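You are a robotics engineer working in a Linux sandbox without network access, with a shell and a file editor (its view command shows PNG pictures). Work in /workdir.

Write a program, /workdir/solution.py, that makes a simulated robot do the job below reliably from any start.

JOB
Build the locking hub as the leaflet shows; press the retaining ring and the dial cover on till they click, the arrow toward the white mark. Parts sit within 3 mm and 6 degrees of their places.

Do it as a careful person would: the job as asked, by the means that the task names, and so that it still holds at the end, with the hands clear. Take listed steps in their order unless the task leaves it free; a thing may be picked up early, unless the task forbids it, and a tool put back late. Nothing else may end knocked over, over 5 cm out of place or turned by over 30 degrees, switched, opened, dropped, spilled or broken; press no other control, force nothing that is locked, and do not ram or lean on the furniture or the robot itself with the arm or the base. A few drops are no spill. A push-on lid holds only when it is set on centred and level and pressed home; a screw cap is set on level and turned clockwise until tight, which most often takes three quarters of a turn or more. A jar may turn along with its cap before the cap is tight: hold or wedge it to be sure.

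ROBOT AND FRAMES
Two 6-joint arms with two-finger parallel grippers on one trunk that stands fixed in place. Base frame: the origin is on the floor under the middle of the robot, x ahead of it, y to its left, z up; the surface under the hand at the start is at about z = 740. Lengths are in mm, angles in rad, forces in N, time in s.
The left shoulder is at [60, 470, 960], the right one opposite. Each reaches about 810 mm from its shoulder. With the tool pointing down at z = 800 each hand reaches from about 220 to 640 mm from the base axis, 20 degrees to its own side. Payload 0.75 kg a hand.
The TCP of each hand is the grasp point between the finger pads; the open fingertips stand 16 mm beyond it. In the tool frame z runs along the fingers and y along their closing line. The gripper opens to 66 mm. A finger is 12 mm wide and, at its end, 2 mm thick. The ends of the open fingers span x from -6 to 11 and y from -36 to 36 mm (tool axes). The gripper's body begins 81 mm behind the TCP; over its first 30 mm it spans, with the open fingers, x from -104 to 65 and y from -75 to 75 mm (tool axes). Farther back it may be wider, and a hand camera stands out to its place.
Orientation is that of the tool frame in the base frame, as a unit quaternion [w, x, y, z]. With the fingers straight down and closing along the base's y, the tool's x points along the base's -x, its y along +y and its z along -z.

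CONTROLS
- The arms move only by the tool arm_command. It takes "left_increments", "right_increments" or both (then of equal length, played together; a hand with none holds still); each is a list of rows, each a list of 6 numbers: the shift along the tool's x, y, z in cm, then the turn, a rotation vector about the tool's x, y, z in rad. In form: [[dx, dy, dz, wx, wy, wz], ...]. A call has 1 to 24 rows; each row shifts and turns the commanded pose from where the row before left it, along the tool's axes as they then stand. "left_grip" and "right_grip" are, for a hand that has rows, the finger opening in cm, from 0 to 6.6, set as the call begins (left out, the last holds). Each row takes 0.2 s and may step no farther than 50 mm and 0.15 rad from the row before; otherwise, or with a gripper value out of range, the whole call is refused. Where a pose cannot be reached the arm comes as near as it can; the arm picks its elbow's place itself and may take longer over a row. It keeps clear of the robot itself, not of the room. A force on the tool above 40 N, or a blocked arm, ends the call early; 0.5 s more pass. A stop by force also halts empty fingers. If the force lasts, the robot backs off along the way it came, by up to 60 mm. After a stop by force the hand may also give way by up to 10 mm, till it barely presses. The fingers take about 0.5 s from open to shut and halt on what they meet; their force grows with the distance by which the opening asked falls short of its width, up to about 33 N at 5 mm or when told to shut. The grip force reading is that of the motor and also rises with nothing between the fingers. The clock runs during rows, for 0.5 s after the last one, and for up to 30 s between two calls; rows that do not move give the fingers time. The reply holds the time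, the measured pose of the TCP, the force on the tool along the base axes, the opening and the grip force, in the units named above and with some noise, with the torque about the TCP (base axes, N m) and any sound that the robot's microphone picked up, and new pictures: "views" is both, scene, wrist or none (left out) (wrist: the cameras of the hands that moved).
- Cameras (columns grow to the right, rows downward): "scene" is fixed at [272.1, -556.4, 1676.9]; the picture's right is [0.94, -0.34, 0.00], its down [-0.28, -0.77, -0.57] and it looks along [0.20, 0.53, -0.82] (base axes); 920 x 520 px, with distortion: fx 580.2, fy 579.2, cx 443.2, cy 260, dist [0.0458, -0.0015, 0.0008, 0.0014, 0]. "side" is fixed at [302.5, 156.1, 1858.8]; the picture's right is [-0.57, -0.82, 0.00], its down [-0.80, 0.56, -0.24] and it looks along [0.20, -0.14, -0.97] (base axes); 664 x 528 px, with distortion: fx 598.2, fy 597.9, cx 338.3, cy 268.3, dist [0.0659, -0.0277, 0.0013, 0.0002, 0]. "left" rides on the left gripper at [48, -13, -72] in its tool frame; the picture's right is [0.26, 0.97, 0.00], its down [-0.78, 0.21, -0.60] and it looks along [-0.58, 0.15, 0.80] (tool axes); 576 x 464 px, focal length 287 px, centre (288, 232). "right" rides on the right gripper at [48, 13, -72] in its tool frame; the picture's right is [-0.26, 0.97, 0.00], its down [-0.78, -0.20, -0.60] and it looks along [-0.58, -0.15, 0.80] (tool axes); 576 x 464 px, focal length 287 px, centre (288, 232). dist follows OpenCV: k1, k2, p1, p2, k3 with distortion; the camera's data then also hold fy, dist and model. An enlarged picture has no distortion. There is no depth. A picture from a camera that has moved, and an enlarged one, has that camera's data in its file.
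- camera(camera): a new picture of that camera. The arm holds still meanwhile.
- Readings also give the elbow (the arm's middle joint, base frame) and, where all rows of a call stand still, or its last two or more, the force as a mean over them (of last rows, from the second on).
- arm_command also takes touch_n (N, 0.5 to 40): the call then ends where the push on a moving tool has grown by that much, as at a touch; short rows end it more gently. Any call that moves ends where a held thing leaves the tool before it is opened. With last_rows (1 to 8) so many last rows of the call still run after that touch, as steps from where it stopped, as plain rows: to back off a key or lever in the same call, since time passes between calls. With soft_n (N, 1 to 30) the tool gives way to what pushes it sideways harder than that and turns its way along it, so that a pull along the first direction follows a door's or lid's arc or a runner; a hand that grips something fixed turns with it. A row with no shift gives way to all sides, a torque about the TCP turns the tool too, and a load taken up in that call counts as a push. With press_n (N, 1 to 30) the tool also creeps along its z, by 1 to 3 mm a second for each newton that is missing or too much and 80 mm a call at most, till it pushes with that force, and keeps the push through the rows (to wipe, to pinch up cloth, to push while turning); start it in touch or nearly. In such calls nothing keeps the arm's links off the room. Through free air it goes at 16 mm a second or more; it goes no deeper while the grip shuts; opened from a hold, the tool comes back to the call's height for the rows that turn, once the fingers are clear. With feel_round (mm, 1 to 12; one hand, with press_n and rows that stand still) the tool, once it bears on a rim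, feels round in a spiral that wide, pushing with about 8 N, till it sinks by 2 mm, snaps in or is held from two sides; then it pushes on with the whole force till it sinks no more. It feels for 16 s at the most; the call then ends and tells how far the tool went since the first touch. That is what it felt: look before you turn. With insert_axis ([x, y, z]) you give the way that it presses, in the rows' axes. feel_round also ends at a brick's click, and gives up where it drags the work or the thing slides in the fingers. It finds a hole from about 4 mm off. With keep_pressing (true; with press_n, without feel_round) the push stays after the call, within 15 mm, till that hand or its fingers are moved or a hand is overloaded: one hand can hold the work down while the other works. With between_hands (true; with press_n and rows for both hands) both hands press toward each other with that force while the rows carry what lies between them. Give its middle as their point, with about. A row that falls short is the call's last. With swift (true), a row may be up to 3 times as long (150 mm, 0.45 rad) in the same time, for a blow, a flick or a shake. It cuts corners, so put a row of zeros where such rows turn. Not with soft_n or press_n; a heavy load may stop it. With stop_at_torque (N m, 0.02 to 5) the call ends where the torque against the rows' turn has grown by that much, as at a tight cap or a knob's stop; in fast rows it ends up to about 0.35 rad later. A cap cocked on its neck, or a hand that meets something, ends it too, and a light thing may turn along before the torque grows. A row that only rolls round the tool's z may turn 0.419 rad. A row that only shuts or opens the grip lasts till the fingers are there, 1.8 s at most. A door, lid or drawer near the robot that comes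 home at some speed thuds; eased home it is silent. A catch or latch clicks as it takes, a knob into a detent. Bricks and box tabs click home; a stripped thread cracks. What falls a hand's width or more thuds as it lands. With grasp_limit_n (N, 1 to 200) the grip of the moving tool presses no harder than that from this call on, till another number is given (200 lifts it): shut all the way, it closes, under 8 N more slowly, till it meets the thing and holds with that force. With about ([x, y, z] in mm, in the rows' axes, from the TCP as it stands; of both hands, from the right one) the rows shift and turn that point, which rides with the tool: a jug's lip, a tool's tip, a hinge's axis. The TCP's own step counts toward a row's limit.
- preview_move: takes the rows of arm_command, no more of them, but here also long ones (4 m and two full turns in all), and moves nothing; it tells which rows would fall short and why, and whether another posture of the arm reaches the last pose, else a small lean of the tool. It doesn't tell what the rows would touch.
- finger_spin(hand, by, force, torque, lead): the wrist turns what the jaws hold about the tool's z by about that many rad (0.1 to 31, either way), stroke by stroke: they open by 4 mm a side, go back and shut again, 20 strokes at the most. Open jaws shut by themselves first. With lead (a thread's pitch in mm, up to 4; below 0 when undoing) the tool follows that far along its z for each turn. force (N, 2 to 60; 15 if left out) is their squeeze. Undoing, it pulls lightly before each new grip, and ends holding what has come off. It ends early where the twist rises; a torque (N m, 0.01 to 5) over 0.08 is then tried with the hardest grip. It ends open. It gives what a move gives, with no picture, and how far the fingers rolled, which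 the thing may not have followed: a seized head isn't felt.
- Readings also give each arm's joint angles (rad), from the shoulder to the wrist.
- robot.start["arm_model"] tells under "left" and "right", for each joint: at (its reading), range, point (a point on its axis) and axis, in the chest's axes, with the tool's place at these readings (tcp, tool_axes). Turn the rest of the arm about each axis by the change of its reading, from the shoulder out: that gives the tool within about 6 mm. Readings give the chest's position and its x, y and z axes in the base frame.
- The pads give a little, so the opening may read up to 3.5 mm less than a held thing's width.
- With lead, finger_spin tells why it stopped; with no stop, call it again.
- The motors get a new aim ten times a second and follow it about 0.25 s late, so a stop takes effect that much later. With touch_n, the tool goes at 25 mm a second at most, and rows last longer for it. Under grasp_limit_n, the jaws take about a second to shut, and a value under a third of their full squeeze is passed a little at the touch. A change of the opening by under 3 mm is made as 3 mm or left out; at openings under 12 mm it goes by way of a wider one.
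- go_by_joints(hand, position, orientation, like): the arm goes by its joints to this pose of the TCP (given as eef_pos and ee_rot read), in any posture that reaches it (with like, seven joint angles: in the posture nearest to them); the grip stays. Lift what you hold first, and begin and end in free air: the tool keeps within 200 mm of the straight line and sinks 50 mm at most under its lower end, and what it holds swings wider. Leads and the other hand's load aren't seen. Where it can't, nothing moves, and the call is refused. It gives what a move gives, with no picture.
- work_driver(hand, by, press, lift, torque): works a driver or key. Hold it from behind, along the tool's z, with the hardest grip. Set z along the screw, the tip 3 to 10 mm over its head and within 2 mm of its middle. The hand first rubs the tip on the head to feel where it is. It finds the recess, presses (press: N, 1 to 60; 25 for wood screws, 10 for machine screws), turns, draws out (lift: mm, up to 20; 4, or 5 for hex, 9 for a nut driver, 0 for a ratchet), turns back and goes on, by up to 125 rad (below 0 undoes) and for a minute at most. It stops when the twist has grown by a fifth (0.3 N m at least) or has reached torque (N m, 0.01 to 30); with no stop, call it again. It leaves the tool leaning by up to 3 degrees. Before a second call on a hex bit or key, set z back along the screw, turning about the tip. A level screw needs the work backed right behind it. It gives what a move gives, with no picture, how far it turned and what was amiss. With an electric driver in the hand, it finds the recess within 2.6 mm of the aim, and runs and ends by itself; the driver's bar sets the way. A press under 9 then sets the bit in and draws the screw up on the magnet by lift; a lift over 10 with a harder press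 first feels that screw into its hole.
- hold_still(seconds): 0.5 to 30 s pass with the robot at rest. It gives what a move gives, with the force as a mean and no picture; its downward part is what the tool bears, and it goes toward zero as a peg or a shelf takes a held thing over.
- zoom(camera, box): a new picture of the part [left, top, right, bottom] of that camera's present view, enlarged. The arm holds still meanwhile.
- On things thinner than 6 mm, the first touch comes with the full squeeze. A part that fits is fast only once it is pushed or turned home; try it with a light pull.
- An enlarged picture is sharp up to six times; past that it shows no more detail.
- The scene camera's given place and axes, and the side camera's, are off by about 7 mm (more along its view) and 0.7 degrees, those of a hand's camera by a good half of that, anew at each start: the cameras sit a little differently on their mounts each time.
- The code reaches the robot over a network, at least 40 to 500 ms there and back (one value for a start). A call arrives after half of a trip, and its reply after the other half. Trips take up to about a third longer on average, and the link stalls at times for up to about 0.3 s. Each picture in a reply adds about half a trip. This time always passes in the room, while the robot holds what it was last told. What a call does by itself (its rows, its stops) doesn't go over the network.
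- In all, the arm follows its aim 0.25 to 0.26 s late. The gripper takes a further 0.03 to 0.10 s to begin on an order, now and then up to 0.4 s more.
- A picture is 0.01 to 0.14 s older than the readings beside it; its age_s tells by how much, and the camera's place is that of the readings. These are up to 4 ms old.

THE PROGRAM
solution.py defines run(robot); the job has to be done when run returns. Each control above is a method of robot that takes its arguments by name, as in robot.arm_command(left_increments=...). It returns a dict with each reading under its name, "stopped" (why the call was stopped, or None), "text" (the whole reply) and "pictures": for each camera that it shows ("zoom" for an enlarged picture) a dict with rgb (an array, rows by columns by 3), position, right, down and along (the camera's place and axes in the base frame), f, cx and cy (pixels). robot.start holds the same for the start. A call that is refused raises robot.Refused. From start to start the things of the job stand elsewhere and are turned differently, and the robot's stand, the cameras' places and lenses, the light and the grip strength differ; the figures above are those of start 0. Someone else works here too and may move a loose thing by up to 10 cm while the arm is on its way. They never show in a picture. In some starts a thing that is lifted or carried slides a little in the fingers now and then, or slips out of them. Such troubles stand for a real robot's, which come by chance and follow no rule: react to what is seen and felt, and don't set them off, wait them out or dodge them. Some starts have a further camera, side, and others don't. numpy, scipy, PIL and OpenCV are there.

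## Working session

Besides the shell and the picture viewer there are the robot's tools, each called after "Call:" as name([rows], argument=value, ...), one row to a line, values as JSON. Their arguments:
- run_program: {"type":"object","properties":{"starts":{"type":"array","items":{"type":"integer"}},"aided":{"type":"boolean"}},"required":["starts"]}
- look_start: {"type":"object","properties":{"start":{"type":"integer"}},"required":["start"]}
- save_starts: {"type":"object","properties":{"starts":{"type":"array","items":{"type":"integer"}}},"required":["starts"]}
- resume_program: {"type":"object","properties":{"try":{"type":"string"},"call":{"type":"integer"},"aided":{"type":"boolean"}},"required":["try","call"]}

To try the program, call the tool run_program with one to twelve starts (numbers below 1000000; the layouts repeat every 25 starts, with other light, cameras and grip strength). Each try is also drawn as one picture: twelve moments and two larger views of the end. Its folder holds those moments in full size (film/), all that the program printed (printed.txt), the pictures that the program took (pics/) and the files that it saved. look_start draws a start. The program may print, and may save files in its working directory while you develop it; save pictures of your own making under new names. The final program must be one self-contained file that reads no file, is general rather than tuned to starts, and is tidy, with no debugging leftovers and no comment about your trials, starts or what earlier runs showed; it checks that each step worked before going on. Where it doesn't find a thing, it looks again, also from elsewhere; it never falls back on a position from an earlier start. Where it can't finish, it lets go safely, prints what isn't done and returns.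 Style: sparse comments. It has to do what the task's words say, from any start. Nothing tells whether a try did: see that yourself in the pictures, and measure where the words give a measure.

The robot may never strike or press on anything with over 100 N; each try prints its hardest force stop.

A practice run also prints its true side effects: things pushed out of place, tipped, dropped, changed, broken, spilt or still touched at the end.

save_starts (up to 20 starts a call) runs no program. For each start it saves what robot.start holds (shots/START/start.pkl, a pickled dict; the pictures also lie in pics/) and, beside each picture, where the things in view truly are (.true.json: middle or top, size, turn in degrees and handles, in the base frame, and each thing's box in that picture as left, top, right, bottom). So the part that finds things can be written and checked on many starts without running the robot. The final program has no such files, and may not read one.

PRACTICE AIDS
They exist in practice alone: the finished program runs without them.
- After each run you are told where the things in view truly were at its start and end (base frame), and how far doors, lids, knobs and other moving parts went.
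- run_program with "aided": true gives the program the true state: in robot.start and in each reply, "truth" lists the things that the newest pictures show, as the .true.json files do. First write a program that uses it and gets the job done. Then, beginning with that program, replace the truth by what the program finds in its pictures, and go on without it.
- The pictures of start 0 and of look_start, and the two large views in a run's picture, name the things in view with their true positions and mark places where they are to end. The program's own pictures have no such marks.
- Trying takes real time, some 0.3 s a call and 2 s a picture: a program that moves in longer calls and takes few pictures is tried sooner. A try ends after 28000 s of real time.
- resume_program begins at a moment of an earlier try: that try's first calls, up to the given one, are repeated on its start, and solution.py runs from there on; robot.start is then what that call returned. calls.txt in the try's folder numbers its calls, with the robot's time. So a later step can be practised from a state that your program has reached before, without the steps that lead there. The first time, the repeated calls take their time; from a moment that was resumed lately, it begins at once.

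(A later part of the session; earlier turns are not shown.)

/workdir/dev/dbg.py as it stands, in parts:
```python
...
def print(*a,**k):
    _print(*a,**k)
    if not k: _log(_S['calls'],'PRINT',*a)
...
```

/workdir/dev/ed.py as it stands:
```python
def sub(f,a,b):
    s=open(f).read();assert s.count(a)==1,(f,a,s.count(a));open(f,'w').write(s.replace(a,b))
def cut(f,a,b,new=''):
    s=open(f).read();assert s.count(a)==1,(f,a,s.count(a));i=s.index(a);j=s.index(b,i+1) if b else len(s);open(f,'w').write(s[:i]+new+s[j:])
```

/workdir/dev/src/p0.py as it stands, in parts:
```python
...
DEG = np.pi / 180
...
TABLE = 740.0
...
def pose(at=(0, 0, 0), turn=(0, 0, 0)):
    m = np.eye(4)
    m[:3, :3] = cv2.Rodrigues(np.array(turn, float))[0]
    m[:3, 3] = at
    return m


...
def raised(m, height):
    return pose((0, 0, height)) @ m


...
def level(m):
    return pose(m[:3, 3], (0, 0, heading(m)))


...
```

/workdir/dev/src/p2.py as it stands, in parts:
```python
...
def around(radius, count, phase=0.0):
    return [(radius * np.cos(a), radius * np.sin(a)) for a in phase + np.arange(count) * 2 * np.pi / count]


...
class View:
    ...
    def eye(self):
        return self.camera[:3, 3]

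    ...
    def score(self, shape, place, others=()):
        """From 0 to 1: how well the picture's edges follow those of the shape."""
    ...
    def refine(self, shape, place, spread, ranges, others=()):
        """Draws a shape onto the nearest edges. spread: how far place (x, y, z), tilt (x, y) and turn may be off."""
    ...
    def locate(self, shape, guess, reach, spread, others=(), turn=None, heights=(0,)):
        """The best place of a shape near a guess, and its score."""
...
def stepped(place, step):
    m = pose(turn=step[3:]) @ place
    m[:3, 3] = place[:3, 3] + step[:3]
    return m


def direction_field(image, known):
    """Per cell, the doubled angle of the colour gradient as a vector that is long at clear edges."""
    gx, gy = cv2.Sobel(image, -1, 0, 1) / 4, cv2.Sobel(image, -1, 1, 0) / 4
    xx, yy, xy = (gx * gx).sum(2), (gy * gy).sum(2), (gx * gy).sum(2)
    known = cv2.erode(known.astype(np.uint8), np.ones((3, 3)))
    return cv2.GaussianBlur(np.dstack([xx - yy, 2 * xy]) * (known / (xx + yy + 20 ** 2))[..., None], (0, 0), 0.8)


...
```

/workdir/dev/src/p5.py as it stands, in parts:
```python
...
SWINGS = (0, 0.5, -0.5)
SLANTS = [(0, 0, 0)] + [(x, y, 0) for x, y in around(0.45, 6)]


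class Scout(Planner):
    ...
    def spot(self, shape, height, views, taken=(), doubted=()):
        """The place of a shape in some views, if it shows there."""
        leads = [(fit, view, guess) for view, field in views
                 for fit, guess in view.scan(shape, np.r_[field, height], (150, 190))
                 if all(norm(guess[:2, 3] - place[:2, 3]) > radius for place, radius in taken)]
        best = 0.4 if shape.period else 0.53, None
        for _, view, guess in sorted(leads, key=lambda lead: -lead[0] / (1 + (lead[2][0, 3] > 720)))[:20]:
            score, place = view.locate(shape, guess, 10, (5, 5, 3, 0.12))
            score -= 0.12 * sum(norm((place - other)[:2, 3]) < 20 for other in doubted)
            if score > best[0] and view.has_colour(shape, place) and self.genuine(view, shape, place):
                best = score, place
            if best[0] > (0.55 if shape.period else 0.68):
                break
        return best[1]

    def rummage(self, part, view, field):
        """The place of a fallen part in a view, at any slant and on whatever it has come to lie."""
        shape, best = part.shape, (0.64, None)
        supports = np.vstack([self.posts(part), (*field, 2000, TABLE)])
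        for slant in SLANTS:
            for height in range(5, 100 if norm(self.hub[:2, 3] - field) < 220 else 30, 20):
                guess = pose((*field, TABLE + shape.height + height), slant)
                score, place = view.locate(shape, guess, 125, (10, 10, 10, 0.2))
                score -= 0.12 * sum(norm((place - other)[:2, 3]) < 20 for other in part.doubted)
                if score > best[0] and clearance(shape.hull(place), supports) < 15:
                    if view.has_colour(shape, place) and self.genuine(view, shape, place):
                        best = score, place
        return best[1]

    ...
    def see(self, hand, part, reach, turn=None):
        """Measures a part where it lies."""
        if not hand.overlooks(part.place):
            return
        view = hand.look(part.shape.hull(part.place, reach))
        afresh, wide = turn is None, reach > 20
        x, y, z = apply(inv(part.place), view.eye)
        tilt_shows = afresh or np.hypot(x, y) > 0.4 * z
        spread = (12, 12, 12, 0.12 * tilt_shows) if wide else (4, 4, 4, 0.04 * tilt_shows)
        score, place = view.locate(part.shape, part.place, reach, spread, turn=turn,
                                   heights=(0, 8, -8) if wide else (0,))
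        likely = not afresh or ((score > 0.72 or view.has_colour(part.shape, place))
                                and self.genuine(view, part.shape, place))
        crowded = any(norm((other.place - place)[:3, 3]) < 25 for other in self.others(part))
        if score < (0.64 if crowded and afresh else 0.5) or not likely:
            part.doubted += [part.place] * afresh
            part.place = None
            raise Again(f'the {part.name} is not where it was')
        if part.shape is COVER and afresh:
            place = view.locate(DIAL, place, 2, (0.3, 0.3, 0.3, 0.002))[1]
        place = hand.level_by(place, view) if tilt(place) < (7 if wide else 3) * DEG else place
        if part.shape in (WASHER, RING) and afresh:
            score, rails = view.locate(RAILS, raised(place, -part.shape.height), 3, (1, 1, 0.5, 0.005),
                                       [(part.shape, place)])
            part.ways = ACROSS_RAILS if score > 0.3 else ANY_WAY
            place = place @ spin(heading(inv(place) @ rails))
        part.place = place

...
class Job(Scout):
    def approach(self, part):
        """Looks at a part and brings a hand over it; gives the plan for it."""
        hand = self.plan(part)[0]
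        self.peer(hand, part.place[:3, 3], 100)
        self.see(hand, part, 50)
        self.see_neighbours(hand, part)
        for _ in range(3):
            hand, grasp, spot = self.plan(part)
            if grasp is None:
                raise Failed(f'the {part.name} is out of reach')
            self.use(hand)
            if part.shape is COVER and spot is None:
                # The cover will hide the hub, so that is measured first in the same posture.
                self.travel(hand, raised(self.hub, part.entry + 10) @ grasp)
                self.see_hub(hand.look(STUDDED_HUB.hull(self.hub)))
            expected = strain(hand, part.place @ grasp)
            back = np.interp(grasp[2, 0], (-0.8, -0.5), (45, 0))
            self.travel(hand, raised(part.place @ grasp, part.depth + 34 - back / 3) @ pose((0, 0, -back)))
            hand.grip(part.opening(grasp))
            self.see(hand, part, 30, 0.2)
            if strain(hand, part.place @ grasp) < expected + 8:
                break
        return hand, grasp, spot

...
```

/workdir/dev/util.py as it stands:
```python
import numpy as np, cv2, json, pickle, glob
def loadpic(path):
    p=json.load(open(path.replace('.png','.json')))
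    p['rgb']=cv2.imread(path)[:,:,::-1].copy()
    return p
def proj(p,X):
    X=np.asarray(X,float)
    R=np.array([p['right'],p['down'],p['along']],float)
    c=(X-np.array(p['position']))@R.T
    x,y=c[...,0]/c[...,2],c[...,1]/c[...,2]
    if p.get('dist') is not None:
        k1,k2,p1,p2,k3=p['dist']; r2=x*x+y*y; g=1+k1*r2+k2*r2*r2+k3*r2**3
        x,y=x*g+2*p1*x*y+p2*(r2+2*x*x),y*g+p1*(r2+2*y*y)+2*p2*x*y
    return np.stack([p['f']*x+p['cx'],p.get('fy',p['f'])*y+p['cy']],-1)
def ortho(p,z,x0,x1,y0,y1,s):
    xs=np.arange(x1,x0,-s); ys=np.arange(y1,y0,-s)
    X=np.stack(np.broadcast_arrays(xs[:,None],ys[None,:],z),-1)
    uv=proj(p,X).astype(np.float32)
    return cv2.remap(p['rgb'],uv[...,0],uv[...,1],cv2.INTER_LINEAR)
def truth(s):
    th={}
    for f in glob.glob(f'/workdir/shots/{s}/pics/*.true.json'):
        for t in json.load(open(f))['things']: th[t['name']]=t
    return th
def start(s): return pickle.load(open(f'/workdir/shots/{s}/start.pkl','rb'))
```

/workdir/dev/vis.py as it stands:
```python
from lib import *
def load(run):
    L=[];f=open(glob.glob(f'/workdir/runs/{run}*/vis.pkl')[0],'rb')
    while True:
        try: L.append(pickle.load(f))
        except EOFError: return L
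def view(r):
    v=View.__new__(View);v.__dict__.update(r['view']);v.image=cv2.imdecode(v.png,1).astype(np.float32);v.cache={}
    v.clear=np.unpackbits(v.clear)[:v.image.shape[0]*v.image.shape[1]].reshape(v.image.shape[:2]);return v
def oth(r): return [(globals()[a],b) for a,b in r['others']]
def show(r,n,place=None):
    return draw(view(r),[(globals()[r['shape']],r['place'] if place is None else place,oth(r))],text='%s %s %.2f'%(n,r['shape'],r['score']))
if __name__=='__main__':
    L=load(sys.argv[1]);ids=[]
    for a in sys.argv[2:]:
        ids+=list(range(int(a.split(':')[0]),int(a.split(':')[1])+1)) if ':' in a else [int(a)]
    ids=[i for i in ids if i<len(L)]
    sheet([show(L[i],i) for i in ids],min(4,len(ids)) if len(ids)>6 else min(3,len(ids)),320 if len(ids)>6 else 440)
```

View /workdir/pics/m.png

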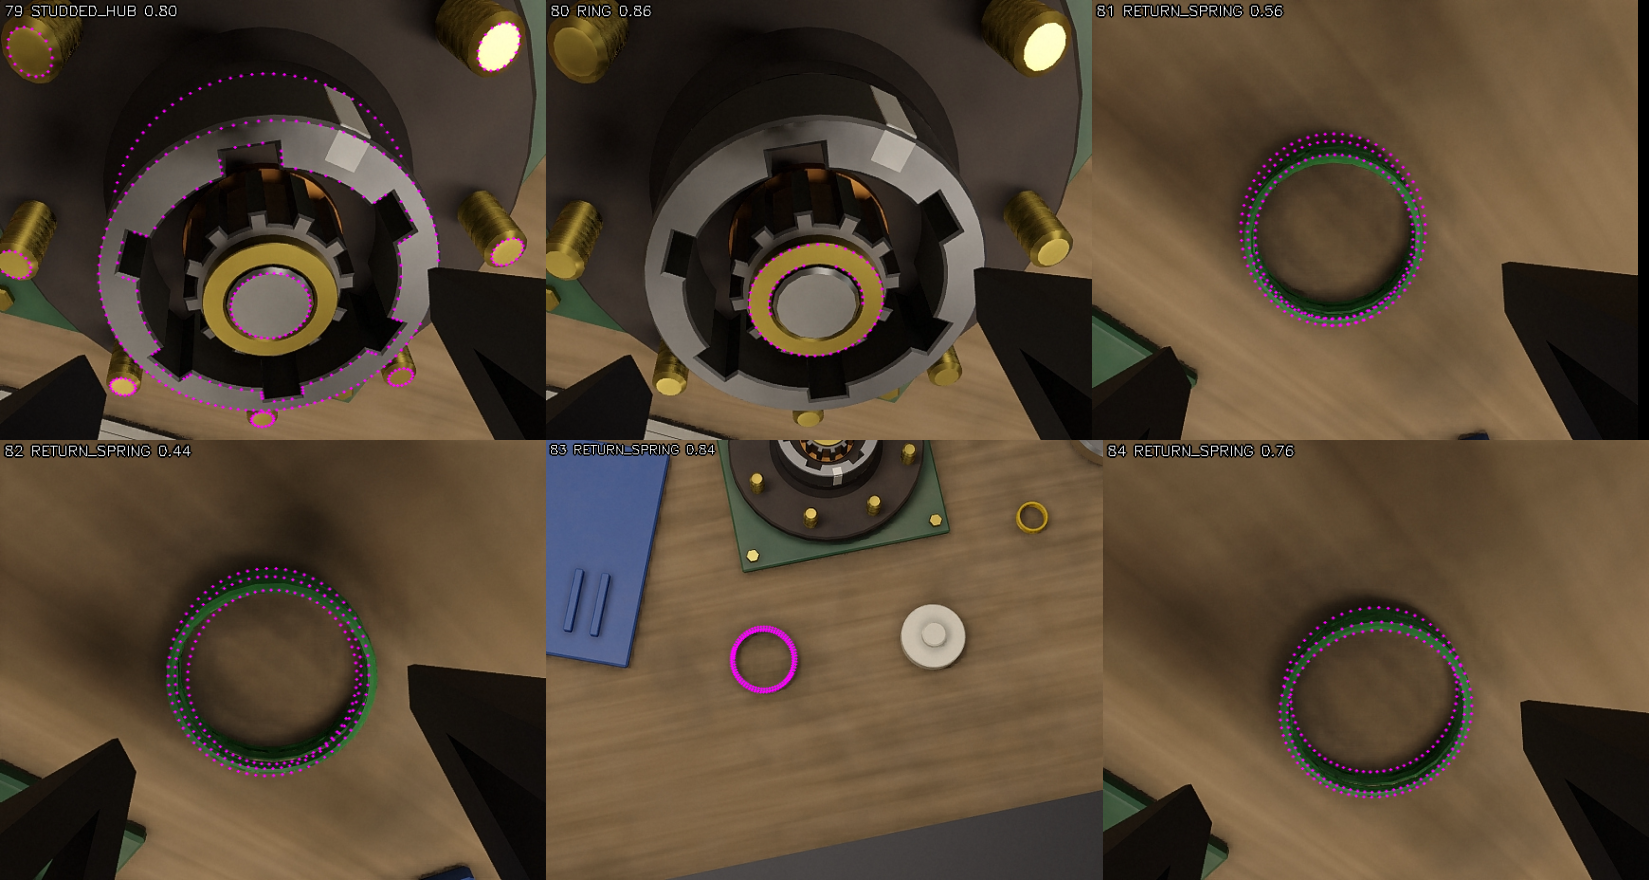

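```bash
cd /workdir/dev; cat lib.py; cat > t21.py <<'E'
from lib import *
import vis
for run,ids in (('052_start102',(81,84)),('052_start105',(76,100)),('052_start104',(90,92))):
    L=vis.load(run)
    for i in ids:
        r=L[i];v=vis.view(r);sh=globals()[r['shape']]
        print(run,i,r['shape'],'%.2f'%r['score'],r['guess'][:3,3].round(1),(r['guess'][:2,2]/DEG).round(1),'->',r['place'][:3,3].round(1),(r['place'][:2,2]/DEG).round(1),r['reach'],r['spread'],r['k'],'eye',v.eye.round())
        for t in (0.0,0.02,0.05,0.12):
            s,m=v.locate(sh,r['guess'],r['reach'],(*r['spread'][:3],t),vis.oth(r),**r['k'])
            m2=v.refine(sh,m,(12,12,12,.12,.12,0),(1.5,1,.7,.5,.4))
            print('   ',t,'%.2f'%s,m[:3,3].round(1),(m[:2,2]/DEG).round(1),'then %.2f'%v.score(sh,m2),m2[:3,3].round(1),(m2[:2,2]/DEG).round(1))
E
python3 t21.py; python3 vis.py 052_start104 89:94
```

```text
import glob,os,sys,time
sys.path.insert(0,'/workdir/dev')
from util import loadpic,truth,start,json,pickle
for _f in sorted(glob.glob('/workdir/dev/src/p*.py')): exec(compile(open(_f).read(),_f,'exec'))
np.set_printoptions(precision=2,suppress=True,linewidth=170)
def draw(v,items,k=1.0,text=''):
    im=cv2.resize(np.clip(v.image,0,255).astype(np.uint8)[:,:,::-1],None,fx=k,fy=k,interpolation=cv2.INTER_CUBIC).copy()
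    for n,(sh,pl,oth) in enumerate(items):
        for u in v.project(apply(pl,sh.edges[v.shown(sh,pl,oth),:3])): cv2.circle(im,tuple((((u+.5)*k-.5)*16).astype(int)),16,[(255,0,255),(255,255,0),(0,0,255)][n%3],-1,cv2.LINE_AA,4)
    cv2.putText(im,text,(4,16),0,.5,(0,0,0),3);cv2.putText(im,text,(4,16),0,.5,(255,255,255),1)
    return im
def sheet(ims,cols,h=330,out='/workdir/pics/m.png'):
    ims=[cv2.resize(i,(int(i.shape[1]*h/i.shape[0]),h),interpolation=cv2.INTER_AREA) for i in ims]
    rows=[np.hstack(ims[i:i+cols]) for i in range(0,len(ims),cols)];W=max(r.shape[1] for r in rows)
    cv2.imwrite(out,np.vstack([np.pad(r,((0,0),(0,W-r.shape[1]),(0,0))) for r in rows]))
052_start102 81 RETURN_SPRING 0.56 [362.7 -51.3 754.3] [ -7.2 -16.8] -> [364.1 -59.3 754.8] [-22.9 -21.5] 50 (12, 12, 12, 0.12) {'turn': None, 'heights': (0, 8, -8)} eye [ 311. -105.  915.]
    0.0 0.55 [369.6 -53.9 745.6] [ -7.2 -16.8] then 0.54 [369.6 -53.6 745.3] [ -7.7 -16.2]
    0.02 0.55 [368.  -56.8 753.3] [ -8.5 -20.1] then 0.55 [367.8 -57.1 753.2] [ -9.8 -21.9]
    0.05 0.55 [367.8 -57.2 753.4] [ -9.5 -22. ] then 0.55 [367.8 -57.1 753.2] [ -9.7 -22. ]
    0.12 0.56 [364.2 -59.3 754.7] [-23.  -21.4] then 0.56 [364.2 -59.2 754.7] [-22.7 -21.5]
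052_start102 84 RETURN_SPRING 0.76 [368.1 -54.1 742.5] [-4.7 -3. ] -> [370.3 -53.9 752.8] [-0.5  0.8] 50 (12, 12, 12, 0.12) {'turn': None, 'heights': (0, 8, -8)} eye [ 315. -108.  898.]
    0.0 0.58 [369.6 -54.4 751.6] [-4.7 -3. ] then 0.59 [369.5 -54.3 751.4] [-5.6 -3. ]
    0.02 0.76 [370.3 -53.9 752.8] [-0.5  0.9] then 0.76 [370.3 -53.9 752.8] [-0.4  0.8]
    0.05 0.76 [370.3 -53.9 752.8] [-0.4  0.9] then 0.76 [370.3 -53.9 752.8] [-0.5  0.9]
    0.12 0.76 [370.3 -53.9 752.8] [-0.4  0.9] then 0.76 [370.3 -53.9 752.8] [-0.4  0.8]
052_start105 76 RETURN_SPRING 0.46 [352.9   8.2 748.1] [-10.  -20.6] -> [342.6  -7.6 743.3] [-13.6 -18.9] 20 (8, 8, 8, 0.1) {} eye [262. -89. 919.]
    0.0 0.46 [342.9  -8.4 744.2] [-10.  -20.6] then 0.46 [344.   -7.  740.8] [-13.1 -20.7]
    0.02 0.46 [342.9  -7.9 743.1] [-12.3 -19.8] then 0.46 [344.2  -7.  740. ] [-13.5 -21.8]
    0.05 0.46 [342.6  -7.6 743.3] [-13.5 -18.9] then 0.45 [342.6  -7.7 743.4] [-13.7 -19. ]
    0.12 0.46 [342.6  -7.6 743. ] [-14.1 -19.1] then 0.45 [342.7  -7.5 743.1] [-13.9 -18.9]
052_start105 100 RETURN_SPRING 0.54 [352.9   8.2 748.1] [-10.  -20.6] -> [348.5   3.3 753.3] [-20.  -29.2] 50 (12, 12, 12, 0.12) {'turn': None, 'heights': (0, 8, -8)} eye [300. -61. 909.]
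    0.0 0.51 [353.5  12.6 740.9] [-10.  -20.6] then 0.53 [353.2  12.8 740.7] [-12.1 -20. ]
    0.02 0.53 [353.3  12.7 740.7] [-11.9 -20.1] then 0.53 [353.2  12.8 740.7] [-12.2 -20.1]
    0.05 0.53 [353.2  12.8 740.7] [-12.1 -20. ] then 0.53 [353.2  12.7 740.7] [-12. -20.]
    0.12 0.54 [348.5   3.3 753.2] [-20.4 -29.1] then 0.53 [348.8   3.7 752.6] [-21.8 -28.3]
052_start104 90 RETURN_SPRING 0.37 [681.3 238.3 750.9] [-6.2 -9.9] -> [688.2 224.3 743.7] [-1.7 -2.4] 50 (12, 12, 12, 0.12) {'turn': None, 'heights': (0, 8, -8)} eye [569. 261. 895.]
    0.0 0.34 [684.7 228.3 743.7] [-6.2 -9.9] then 0.36 [684.6 228.5 744.1] [-5.3 -8.7]
    0.02 0.36 [684.2 228.7 744.9] [-4.8 -8.5] then 0.36 [683.9 228.6 745.3] [-4.6 -8.5]
    0.05 0.36 [683.9 228.7 745.3] [-4.4 -8.5] then 0.37 [683.6 228.8 745.7] [-4.3 -8.5]
    0.12 0.37 [688.9 224.  742.6] [-2.3 -3.1] then 0.37 [688.5 224.2 743.5] [-1.6 -2.5]
052_start104 92 RETURN_SPRING 0.40 [681.3 238.3 751.1] [-5.8 -9.9] -> [682.1 228.5 748.7] [-4.  -7.6] 50 (12, 12, 12, 0.12) {'turn': None, 'heights': (0, 8, -8)} eye [570. 262. 893.]
    0.0 0.37 [682.5 228.2 747.3] [-5.8 -9.9] then 0.39 [682.6 228.5 747.7] [-4.5 -8.5]
    0.02 0.40 [681.6 228.5 749.1] [-4. -8.] then 0.40 [681.7 228.5 749.1] [-3.8 -7.8]
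    0.05 0.40 [682.1 228.4 748.6] [-4.  -7.5] then 0.40 [682.  228.5 748.8] [-3.8 -7.6]
    0.12 0.40 [682.  228.5 748.8] [-3.9 -7.5] then 0.40 [681.9 228.5 749. ] [-3.6 -7.8]
```

View /workdir/pics/m.png

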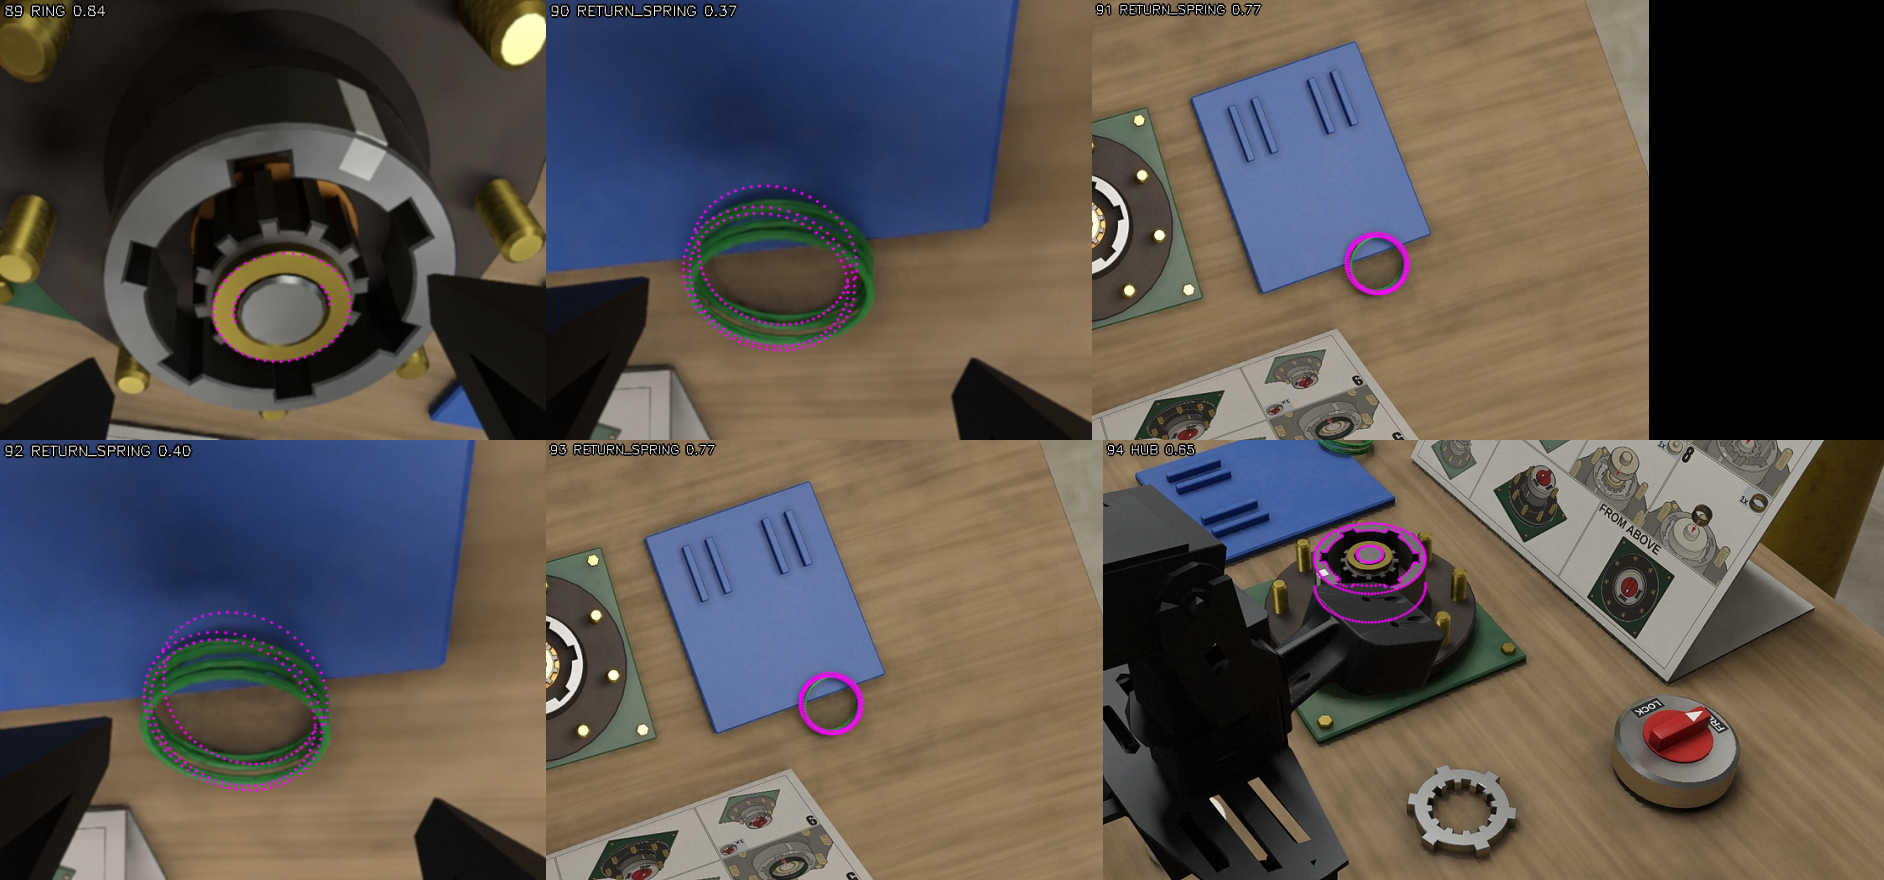

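```bash
cd /workdir/dev; cat > t21.py <<'E'
from lib import *
import vis
def slants(place, angle):
    return [place] + [stepped(place, np.array([0, 0, 0, x, y, 0])) for x, y in around(angle, 6)]
for d in sorted(glob.glob('/workdir/runs/052_*')+glob.glob('/workdir/runs/049_*')):
    run=os.path.basename(d);L=vis.load(run)
    for i,r in enumerate(L):
        if r['reach']!=50: continue
        v=vis.view(r);sh=globals()[r['shape']];res=[];t=time.time()
        for g in slants(level(r['guess']),0.2):
            res.append(v.locate(sh,g,50,r['spread'],**r['k']))
            if res[-1][0]>0.7: break
        k=int(np.argmax([s for s,m in res]));s,m=res[k]
        if len(res)>1 or abs(s-r['score'])>0.05 or norm((m-r['place'])[:3,3])>2:
            print(run[4:],i,r['shape'],'%.2f'%r['score'],r['place'][:3,3].round(1),(r['place'][:2,2]/DEG).round(0),'->',k,' '.join('%.2f'%s for s,_ in res),m[:3,3].round(1),(m[:2,2]/DEG).round(0),'%.0fs'%(time.time()-t))
E
timeout 560 python3 t21.py
```

```text
start112 169 COVER 0.61 [ 546.3 -400.   772.1] [-0. -0.] -> 0 0.61 0.54 0.43 0.51 0.61 0.57 0.61 [ 546.3 -400.   772.1] [-0.  0.] 35s
start115 160 DIAL_SPRING 0.70 [410.5  31.4 749.7] [-3. -9.] -> 0 0.88 [410.4  31.9 750.8] [0. 0.] 0s
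start115 181 COVER 0.69 [ 621.7 -479.6  771.8] [ 0. -0.] -> 4 0.69 0.68 0.68 0.57 0.69 0.58 0.69 [ 621.7 -479.6  771.8] [ 0. -0.] 32s
start116 78 RETURN_SPRING 0.72 [676.8 201.7 757.3] [11.  1.] -> 2 0.52 0.44 0.73 [676.8 201.7 757.3] [11.  1.] 2s
start116 140 COVER 0.64 [ 640.5 -416.4  776.6] [ 0. -0.] -> 6 0.64 0.64 0.40 0.59 0.61 0.60 0.64 [ 640.5 -416.4  776.7] [ 0. -0.] 30s
start120 81 RETURN_SPRING 0.59 [459.2 -39.7 749.2] [-6. -2.] -> 0 0.77 [457.9 -40.7 755.5] [-6.  7.] 0s
start121 75 RETURN_SPRING 0.70 [289.4 -72.2 751.2] [0. 0.] -> 4 0.70 0.58 0.59 0.70 0.70 0.64 0.69 [289.5 -72.2 751.2] [0. 0.] 4s
start121 130 COVER 0.64 [ 706.7 -546.1  769.1] [0. 0.] -> 5 0.64 0.36 0.40 0.64 0.64 0.64 0.64 [ 706.7 -546.1  769.1] [0. 0.] 24s
start123 161 COVER 0.69 [ 619.3 -475.9  771.8] [0. 0.] -> 6 0.69 0.69 0.68 0.65 0.69 0.67 0.69 [ 619.3 -475.9  771.9] [0. 0.] 23s
start123 167 COVER 0.66 [ 582.3 -479.8  771.9] [-0.  0.] -> 0 0.65 0.57 0.55 0.65 0.65 0.65 0.46 [ 582.3 -479.8  772. ] [-0.  0.] 20s
start101 37 GEAR 0.00 [413.6 -57.9 764.2] [1. 4.] -> 2 0.18 0.18 0.19 0.15 0.00 0.00 0.00 [365.8 -34.7 762.2] [ 6. -2.] 4s
start101 70 RING 0.71 [384.1  27.5 742.6] [-4. -4.] -> 0 0.83 [384.2  27.5 741.3] [-0. -0.] 0s
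start101 87 RETURN_SPRING 0.71 [602.4 117.5 760.1] [ 0. -2.] -> 0 0.84 [601.4 117.6 762.2] [ 0. -0.] 0s
start101 159 COVER 0.64 [ 618.3 -499.7  772.8] [ 0. -0.] -> 0 0.64 0.64 0.49 0.64 0.64 0.50 0.62 [ 618.3 -499.7  772.8] [ 0. -0.] 28s
start102 35 GEAR 0.70 [642.7  88.1 769.6] [15. -4.] -> 3 0.35 0.70 0.70 0.70 0.27 0.28 0.29 [642.6  88.1 769.7] [16. -4.] 7s
start102 81 RETURN_SPRING 0.56 [364.1 -59.3 754.8] [-23. -21.] -> 0 0.75 [369.5 -54.3 752.8] [-0.  1.] 0s
start103 158 COVER 0.65 [ 405.5 -433.5  772.1] [-0. -0.] -> 0 0.65 0.59 0.56 0.58 0.61 0.63 0.65 [ 405.5 -433.5  772. ] [-0. -0.] 28s
start104 36 WASHER 0.76 [275.5  61.9 739.9] [-1. -4.] -> 0 0.86 [275.3  61.6 739.1] [ 0. -0.] 0s
start104 90 RETURN_SPRING 0.37 [688.2 224.3 743.7] [-2. -2.] -> 2 0.47 0.39 0.71 [682.9 230.9 756.9] [15.  1.] 2s
start104 92 RETURN_SPRING 0.40 [682.1 228.5 748.7] [-4. -8.] -> 2 0.51 0.42 0.75 [683.1 230.7 757.2] [15.  1.] 2s
start104 102 RETURN_SPRING 0.79 [682.8 230.6 757.3] [15.  1.] -> 2 0.47 0.43 0.79 [682.8 230.6 757.2] [15.  1.] 2s
start105 45 GEAR 0.69 [667.  195.7 774.1] [18.  7.] -> 3 0.68 0.67 0.68 0.68 0.68 0.23 0.21 [667.1 195.6 774. ] [18.  7.] 7s
start105 100 RETURN_SPRING 0.54 [348.5   3.3 753.3] [-20. -29.] -> 0 0.77 [353.    9.4 753. ] [0. 0.] 0s
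start105 103 RETURN_SPRING 0.55 [353.    8.8 751.1] [-4. -5.] -> 0 0.75 [353.4   9.4 752.8] [ 0. -0.] 0s
start107 89 RETURN_SPRING 0.69 [319.2 139.2 747.5] [-0. -3.] -> 3 0.69 0.59 0.66 0.82 [319.8 141.1 746.8] [0. 0.] 2s
start107 129 DIAL_SPRING 0.32 [322.7  79.9 750.9] [5. 5.] -> 1 0.33 0.52 0.31 0.37 0.36 0.27 0.47 [327.4  90.9 739.7] [-10. -15.] 2s
start107 135 DIAL_SPRING 0.72 [332.4  92.6 745.7] [ 1. -8.] -> 0 0.88 [332.2  92.9 746.6] [ 0. -0.] 0s
start110 78 GEAR 0.67 [773.2 103.  765.7] [ 0. -0.] -> 3 0.67 0.67 0.26 0.67 0.66 0.67 0.67 [773.4 103.  765.6] [0. 0.] 7s
```

```bash
cd /workdir/dev; cat > e.py <<'E'
from ed import *
f='src/p5.py'
sub(f,"SLANTS = [(0, 0, 0)] + [(x, y, 0) for x, y in around(0.45, 6)]\n","")
sub(f,'''        for slant in SLANTS:
            for height in range(5, 100 if norm(self.hub[:2, 3] - field) < 220 else 30, 20):
                guess = pose((*field, TABLE + shape.height + height), slant)
                score, place = view.locate(shape, guess, 125, (10, 10, 10, 0.2))
''','''        for guess in slants(pose((*field, TABLE + shape.height)), 0.45):
            for height in range(5, 100 if norm(self.hub[:2, 3] - field) < 220 else 30, 20):
                score, place = view.locate(shape, raised(guess, height), 125, (10, 10, 10, 0.2))
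''')
sub(f,'''                best = score, place
            if best[0] > (0.55 if''','''                best = score, level(place)
            if best[0] > (0.55 if''')
sub(f,'''        score, place = view.locate(part.shape, part.place, reach, spread, turn=turn,
                                   heights=(0, 8, -8) if wide else (0,))
''','''        score, place = 0.0, part.place
        for guess in [part.place] + slants(level(part.place), 0.2) * afresh:
            if score < (0.6 if part.shape.period else 0.8):
                found = view.locate(part.shape, guess, reach, spread, turn=turn, heights=(0, 8, -8) if wide else (0,))
                score, place = found if found[0] > score else (score, place)
''')
sub('src/p2.py','''def direction_field(''','''def slants(place, angle):
    """A place, and the same leaning each way."""
    return [place] + [stepped(place, (0, 0, 0, x, y, 0)) for x, y in around(angle, 6)]


def direction_field(''')
E
python3 e.py; grep -n "" /workdir/runs/052_start108/log.txt | sed -n 30,110p | cut -c1-190
```

```text
30:   v41 RAILS r3 0.00 [359.9  27.1 738. ] d [0. 0. 0.] tilt [0. 0.] yaw -44.9 0.2s
31:  43 plan (0) right lean 14 q [ 1.03 -0.47  0.99 -0.03  0.81  0.27] spot None
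32:  45 grip (1) 66 -> 65.9
33:   v42 WASHER r30 0.83 [359.7  27.1 742.1] d [-0.2 -0.   0.2] tilt [-0.1  0.2] yaw -44.9 0.1s
34:46 pick right thrust washer 
35:  49 descend True 0.9,-0.0,7 1.4,1.5,6 0.7,0.4,1
36:   v43 WASHER r7 0.80 [360.   27.  742.7] d [ 0.4 -0.3  0.6] tilt [-0.1  0. ] yaw -44.9 0.1s
37:  56 descend False 0.4,0.7,11 -0.0,-0.1,9 -0.0,-0.0,6 -0.2,-0.6,1 0.1,-0.2,1 -0.2,0.3,1(F5) -0.1,0.3,1(F6)
38:   v44 WASHER r4 0.81 [360.1  27.  742.7] d [0.2 0.  0. ] tilt [-0.1 -0. ] yaw -44.9 0.1s
39:      T thrust washer [358.0, 30.0, 742.0] -133.0 0
40:  58 grip (1) 0 -> 52.5
41:      T thrust washer [357.0, 32.0, 775.0] -133.0 0
42:   v45 WASHER r4 0.88 [359.   29.3 776.7] d [-0.7 -0.6  0.8] tilt [ 0.2 -0. ] yaw -44.6 0.1s
43:60 insert thrust washer
44:      T thrust washer [560.0, -149.0, 870.0] -152.0 1
45:   v46 WASHER r4 0.80 [ 561.  -151.   871.9] d [ 0.1 -0.1 -0.2] tilt [ 0.3 -1.1] yaw -62.7 0.1s
46:   v47 STUDDED_HUB r12 0.85 [ 560.8 -151.5  828.3] d [0.2 1.4 0.8] tilt [0. 0.] yaw 177.3 0.1s
47:  62 watch (1) [-0.2 -0.6 43.6] tilt [-0.3  1.1] yaw 120.0
48:      T thrust washer [559.0, -150.0, 846.0] -151.0 1
49:  64 descend True -1.1,-0.2,5 -2.3,-0.7,-2
50:      T thrust washer [557.0, -150.0, 839.0] -151.0 1
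51:   v48 WASHER r4 0.77 [ 558.4 -152.1  840.7] d [ 0.   0.2 -0.3] tilt [-0.2  0.4] yaw -62.8 0.1s
52:   v49 STUDDED_HUB r12 0.86 [ 561.  -152.1  828. ] d [ 0.2 -0.5 -0.3] tilt [ 0.1 -0.1] yaw 177.3 0.2s
53:  65 watch (1) [ 2.6  0.2 12.8] tilt [ 0.4 -0.5] yaw 120.0
54:  74 descend True -2.7,0.1,16 -0.7,1.2,14 0.1,1.5,14 0.8,0.7,14 0.7,0.6,12 0.2,-0.8,9 -0.7,-0.9,5 -0.9,-0.5,2 0.1,0.8,1 0.3,0.2,0
55:      T thrust washer [561.0, -150.0, 823.0] -151.0 1
56:   v50 WASHER r4 0.78 [ 562.  -151.9  825.1] d [ 0.3  0.2 -0.1] tilt [-0.9  1.4] yaw -62.8 0.0s
57:   v51 STUDDED_HUB r12 0.83 [ 561.2 -152.1  828.2] d [0.1 0.  0.3] tilt [-0.1  0. ] yaw 177.1 0.2s
58:  75 watch (1) [-0.8 -0.2 -3.1] tilt [ 0.9 -1.4] yaw 120.1
59:      T thrust washer [560.0, -150.0, 797.0] -152.0 0
60:  76 grip (1) 58 -> 58.8
61:  79 grip (1) 66 -> 65.9
62:   v52 STUDDED_HUB r12 0.83 [ 561.4 -152.6  828.1] d [ 0.2 -0.5 -0.1] tilt [ 0.1 -0. ] yaw 177.3 0.2s
63:   v53 WASHER r8 0.76 [ 562.  -152.5  797.6] d [ 0.4  0.2 -0.5] tilt [-0.3 -0.4] yaw 177.3 0.1s
64:  80 see_seat (3) [-0.4 -0.2 -0.5] tilt [0.2 0.4] yaw -0.0
65:80 fit drive gear
66:  80 plan (0) left lean 55 q [-0.37 -0.22  0.67 -0.42  0.25  0.44] spot [400. -60.]
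67:   v54 GEAR r50 0.82 [717.4 169.1 763.7] d [-14.3 -19.2  -5. ] tilt [-0.5 -1.5] yaw 12.5 0.2s
68:  84 plan (0) left lean 51 q [-0.39 -0.21  0.63 -0.5   0.36  0.56] spot [400. -60.]
69:  86 grip (1) 66 -> 65.9
70:   v55 GEAR r30 0.20 [731.  199.3 768. ] d [14.3 32.5  3.5] tilt [ 5.5 -1.8] yaw 9.1 1.3s
71:87 PRINT Trying again: the drive gear is not where it was.
72:87 recover
73:88 find drive gear
74:88 survey  
75:  spot 70 GEAR 0.00/0.00/0.16/0.00/0.00/0.00/0.00/0.00/0.00/0.00/0.00/0.00/0.00/0.64
76:  96 survey (8) hub [ 562. -153.  828.] board 212 thrust [ 2. -3.] drive [ 0. -2.] retaining [ 3. -2.] return [ 4. -1.] clutch [-1. -2.] cam [ 0. -2.] dial [ 0. -3.] dial [-0. -2.]
77:  96 plan (0) left lean 55 q [-0.37 -0.22  0.67 -0.37  0.24  0.41] spot [400. -60.]
78:   v70 GEAR r50 0.81 [714.1 164.8 763.7] d [-18.  -23.6  -4.3] tilt [ 0.1 -0. ] yaw 12.2 0.2s
79:  99 plan (0) left lean 51 q [-0.39 -0.22  0.64 -0.5   0.36  0.56] spot [400. -60.]
80:  101 grip (1) 66 -> 65.9
81:   v71 GEAR r30 0.21 [742.2 195.4 764. ] d [27.9 30.7  0.2] tilt [1.4 5.4] yaw 3.0 0.5s
82:102 PRINT Trying again: the drive gear is not where it was.
83:102 recover
84:103 find drive gear
85:103 survey  
86:  spot 87 GEAR 0.00/0.00/0.17/0.00/0.00/0.00/0.00/0.00/0.00/0.00/0.00/0.00/0.00/0.00/0.64
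87:  111 survey (8) hub [ 562. -153.  828.] board 212 thrust [ 2. -3.] drive [-0. -2.] retaining [ 3. -2.] return [ 4. -1.] clutch [-1. -2.] cam [ 0. -2.] dial [ 0. -3.] dial [-0. -2.]
88:  111 plan (0) left lean 55 q [-0.37 -0.22  0.66 -0.32  0.25  0.36] spot [400. -60.]
89:   v87 GEAR r50 0.81 [717.1 168.5 764. ] d [-14.8 -19.9  -4.1] tilt [ 0.1 -0.1] yaw 12.7 0.2s
90:  114 plan (0) left lean 51 q [-0.38 -0.21  0.63 -0.49  0.36  0.54] spot [400. -60.]
91:  116 grip (1) 66 -> 65.9
92:   v88 GEAR r30 0.72 [742.5 200.1 764.3] d [25.3 31.7  0.2] tilt [-1.6 -0.7] yaw 16.6 0.5s
93:  117 plan (0) left lean 55 q [-0.34 -0.19  0.64 -0.61  0.24  0.68] spot [340. -20.]
94:  119 grip (1) 66 -> 65.9
95:   v89 GEAR r30 0.63 [740.7 198.2 764. ] d [ 0.1 -1.1  1.4] tilt [-0.4  0.3] yaw 16.4 0.6s
96:120 pick left drive gear 
97:  123 descend True -2.8,-1.9,5 -1.6,-1.9,3 -1.1,-1.1,-1(F5)
98:  129 descend True -1.1,-1.1,17 0.6,-0.6,16 -0.3,-0.6,11(F5) -0.7,0.2,7 -0.7,-1.1,4(F5) 1.9,0.8,4(F5) 0.9,0.6,-1(F5)
99:      T drive gear [731.0, 188.0, 753.0] 77.0 0
100:  130 grip (1) 0 -> 50.3
101:      T drive gear [729.0, 188.0, 778.0] 77.0 0
102:131 put_down left 
103:      T drive gear [609.0, 70.0, 825.0] 79.0 18
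104:      T drive gear [384.0, -24.0, 831.0] 110.0 12
105:      T drive gear [329.0, -42.0, 763.0] 117.0 4
106:  139 descend False 1.8,-1.2,28 2.2,-2.7,26 1.6,-1.3,21 1.0,-0.8,20 1.4,-0.7,19 1.6,-0.8,19(F7)
107:      T drive gear [328.0, -41.0, 754.0] 117.0 1
108:      T drive gear [328.0, -42.0, 753.0] 117.0 0
109:  140 grip (1) 66 -> 65.9
110:  141 plan (0) right lean 14 q [ 1.02 -0.65  1.3  -0.03  0.68  0.26] spot None
```

```bash
cd /workdir/dev; sed -i 's/self.see(hand, part, 30, 0.2)/self.see(hand, part, 45, 0.2)/' src/p5.py; awk '/fit retaining/,/fit return/' /workdir/runs/052_start105/log.txt | cut -c1-200 | head -60; echo; awk '/insert dial cover/,0' /workdir/runs/052_start101/log.txt | cut -c1-200 | head -50
```

```text
197 fit retaining ring
  197 plan (0) left lean 0 q [-0.67 -0.45  0.86  0.03  1.14  0.1 ] spot [300. 100.]
   v64 RING r50 0.85 [499.9 130.5 765.7] d [4.5 2.3 2. ] tilt [-0.9  0.3] yaw 0.3 0.3s
   v65 RING r6 0.85 [499.9 130.5 765.8] d [-0.  -0.   0.1] tilt [-0.9  0.3] yaw 0.3 0.2s
   v66 DIAL_SPRING r6 0.48 [497.2 132.1 770.2] d [-2.8  1.6  4.5] tilt [ 1.5 -2.5] yaw 0.3 0.3s
   v67 RAILS r3 0.38 [497.5 131.7 761.7] d [-1.   0.7  1.4] tilt [-0.5 -0.2] yaw 23.8 0.2s
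  200 plan (0) left lean 0 q [-0.66 -0.47  0.88  0.03  1.11 -0.92] spot [300. -40.]
  202 grip (1) 58 -> 58.0
   v68 RING r30 0.85 [499.5 132.3 765.2] d [ 1.1  1.3 -0.1] tilt [-0.  0.] yaw 23.8 0.1s
203 pick left retaining ring 
  206 descend True 0.1,1.2,7 0.2,1.6,4 0.4,0.1,0
   v69 RING r7 0.84 [499.3 131.8 765.3] d [-0.3 -0.5  0.1] tilt [ 0.2 -0.4] yaw 23.8 0.1s
  215 descend True 0.6,0.8,12 -0.1,1.3,8 -1.3,0.4,7 -1.6,0.7,6 -0.3,-0.2,6 0.2,-0.7,6 0.6,-1.0,2 0.9,-1.0,1 0.2,0.7,-3
   v70 RING r4 0.84 [499.2 131.6 765.4] d [-0.2 -0.   0.1] tilt [0.  0.1] yaw 23.8 0.1s
      T retaining ring [500.0, 139.0, 763.0] -65.0 0
  217 grip (1) 0 -> 38.4
      T retaining ring [501.0, 139.0, 795.0] -65.0 0
   v71 RING r4 0.86 [500.2 133.  798.6] d [0.5 0.7 0.1] tilt [ 1.3 -0.8] yaw 23.9 0.1s
219 put_down left 
      T retaining ring [304.0, -28.0, 751.0] -179.0 1
  222 descend False 0.1,1.5,30 -0.6,2.2,25 0.0,-0.3,25(F7)
      T retaining ring [304.0, -30.0, 746.0] -179.0 1
      T retaining ring [304.0, -31.0, 742.0] -179.0 0
  223 grip (1) 58 -> 57.1
  224 plan (0) right lean 19 q [ 1.02 -0.76  1.59  0.23  0.42 -0.48] spot None
   v72 RING r50 0.73 [302.2 -24.8 744.2] d [ 2.1 15.5 -6. ] tilt [-3. -6.] yaw -90.0 0.1s
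   v73 RING r6 0.82 [301.8 -25.4 744.8] d [-0.4 -0.6  0.6] tilt [-0.  -0.2] yaw -90.0 0.1s
   v74 DIAL_SPRING r6 0.44 [302.6 -24.1 746.7] d [0.4 0.7 2.4] tilt [-10.3 -16.9] yaw -89.9 0.1s
   v75 RAILS r3 0.15 [301.8 -31.8 736.1] d [5.  3.6 0. ] tilt [0. 0.] yaw -154.6 0.2s
   v76 RETURN_SPRING r20 0.46 [342.6  -7.6 743.3] d [-10.2 -15.8  -4.8] tilt [-13.6 -18.9] yaw 1.1 0.3s
  229 plan (0) right lean 8 q [ 1.08 -0.71  1.51 -0.03  0.5   0.13] spot None
  231 grip (1) 58 -> 58.0
   v77 RING r30 0.78 [298.5 -30.  745.3] d [1.7 5.4 4.2] tilt [3.  5.5] yaw -154.6 0.1s
232 pick right retaining ring 
  236 descend True -0.7,0.2,8 -1.4,-0.6,4 -1.5,-0.4,2 -0.9,0.3,1
   v78 RING r7 0.76 [301.2 -25.8 746. ] d [ 0.3 -0.2 -0.4] tilt [0.1 0.2] yaw -154.6 0.1s
  242 descend True -1.3,0.4,12 1.0,0.5,10 1.4,1.4,8 0.8,0.4,6 -0.8,-0.2,2 -0.7,-0.0,-0
   v79 RING r4 0.78 [301.3 -25.8 745.9] d [ 0.1 -0.1 -0. ] tilt [0.1 0.1] yaw -154.6 0.1s
      T retaining ring [304.0, -30.0, 743.0] -179.0 0
  244 grip (1) 0 -> 38.5
      T retaining ring [304.0, -30.0, 773.0] -179.0 1
   v80 RING r4 0.82 [301.3 -25.5 777. ] d [-0.8 -0.2 -0.1] tilt [-0.  -0.5] yaw -154.6 0.1s
246 insert retaining ring
      T retaining ring [554.0, -104.0, 863.0] 156.0 1
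   v81 RING r4 0.79 [ 553.7 -100.3  866.6] d [ 0.4 -0.   0.1] tilt [ 0.7 -0. ] yaw 179.9 0.1s
   v82 STUDDED_HUB r12 0.85 [560.  -96.4 828.5] d [ 0.4  0.4 -0.7] tilt [ 0.  -0.1] yaw 179.9 0.2s
  248 watch (1) [ 6.3  4.  38. ] tilt [-0.7 -0.1] yaw -0.0
248 PRINT Trying again: the retaining ring does not go in.
248 recover
      T retaining ring [547.0, -109.0, 912.0] 156.0 0
249 put_down right 
      T retaining ring [616.0, -476.0, 748.0] 126.0 1
  253 descend False -3.2,3.6,26 -1.8,0.9,23 -1.1,0.6,21(F5) -0.6,0.6,21(F8)
      T retaining ring [619.0, -480.0, 743.0] 126.0 0
      T retaining ring [619.0, -480.0, 742.0] 126.0 0
  254 grip (1) 58 -> 58.5
  255 plan (0) right lean 19 q [-0.02 -0.59  1.26  0.01  0.55 -0.03] spot None
  257 grip (1) 66 -> 65.9
   v83 RING r50 0.83 [ 620.  -479.9  745.2] d [ 0.6 -0.5 -0.6] tilt [-0.5  0.3] yaw 150.0 0.1s
   v84 RING r6 0.83 [ 620.  -479.9  745.2] d [ 0. -0. -0.] tilt [-0.6  0.3] yaw 150.0 0.1s

492 insert dial cover
      T dial cover [605.0, -318.0, 901.0] -39.0 12
      T dial cover [558.0, -151.0, 893.0] -90.0 1
      T dial cover [558.0, -151.0, 892.0] -90.0 1
   v166 COVER r4 0.70 [ 561.  -148.9  899. ] d [-0.4  0.1 -1.1] tilt [-0.   0.8] yaw -177.6 0.2s
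   v167 COVERED_HUB r12 0.57 [ 563.6 -147.6  827.8] d [0.9 0.2 0.4] tilt [0.3 0.1] yaw -178.5 0.4s
  495 watch (1) [ 1.8  1.1 71.6] tilt [ 0.  -0.8] yaw 0.0
      T dial cover [560.0, -151.0, 879.0] -91.0 0
  498 descend True -0.2,-1.1,7 0.4,-1.1,5 0.3,-0.8,-0
      T dial cover [560.0, -151.0, 871.0] -91.0 0
   v168 COVER r4 0.71 [ 563.1 -148.3  877.7] d [0.1 0.2 0.3] tilt [ 0.2 -0.1] yaw -177.9 0.1s
   v169 COVERED_HUB r12 0.63 [ 562.7 -148.1  827.3] d [-0.  -0.3 -0.1] tilt [ 0.  -0.3] yaw -177.6 0.4s
  499 watch (1) [-0.3  0.6 50.3] tilt [-0.2  0.1] yaw -0.3
  507 descend True 0.4,-0.6,21 0.7,0.1,19 1.4,1.1,17 0.0,-0.2,12 -0.7,-0.5,9 -0.7,-0.9,6 -0.3,-0.2,4 0.5,0.5,0 0.8,0.2,-1(F10)
      T dial cover [561.0, -150.0, 849.0] -91.0 0
   v170 COVER r4 0.68 [ 563.6 -147.7  855.7] d [ 0.3 -0.3  0.2] tilt [ 0.3 -0.3] yaw -177.9 0.5s
   v171 COVERED_HUB r12 0.64 [ 563.2 -147.9  827.3] d [ 0.4 -0.1 -0.2] tilt [ 0.3 -0.1] yaw -177.5 0.6s
  508 watch (1) [-0.8 -0.  28.2] tilt [-0.3  0.3] yaw -0.3
  509 press (1) 10 F [-0.53  0.16  7.81] at [ 564.4 -147.7  880.6] None
  510 press (1) 15 F [-3.77 -2.98 13.55] at [ 564.4 -147.8  880.5] None
  511 !! heard: snap
      T dial cover [560.0, -150.0, 848.0] -91.0 0
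  511 press (1) 20 F [ 7.99  6.03 27.82] at [ 563.5 -148.4  877.4] None
  512 !! stopped in row 1 (right hand): the force on the tool passed its limit at 40 N (the readings are from after the stop); the commanded pose is now the measured one
  512 grip (1) 20 -> 19.7
  515 grip (1) 66 -> 65.6
   v172 COVERED_HUB r12 0.65 [ 561.4 -146.5  826.1] d [-1.3  1.3 -1.4] tilt [ 0.2 -0. ] yaw -177.5 0.5s
   v173 COVER r8 0.75 [ 561.3 -146.8  853.7] d [-0.4 -0.3  0.2] tilt [0.4 0. ] yaw -178.5 0.3s
  516 see_seat (3) [0.4 0.3 0.2] tilt [-0.4 -0. ] yaw -1.0
516 withdraw
516 recover
```

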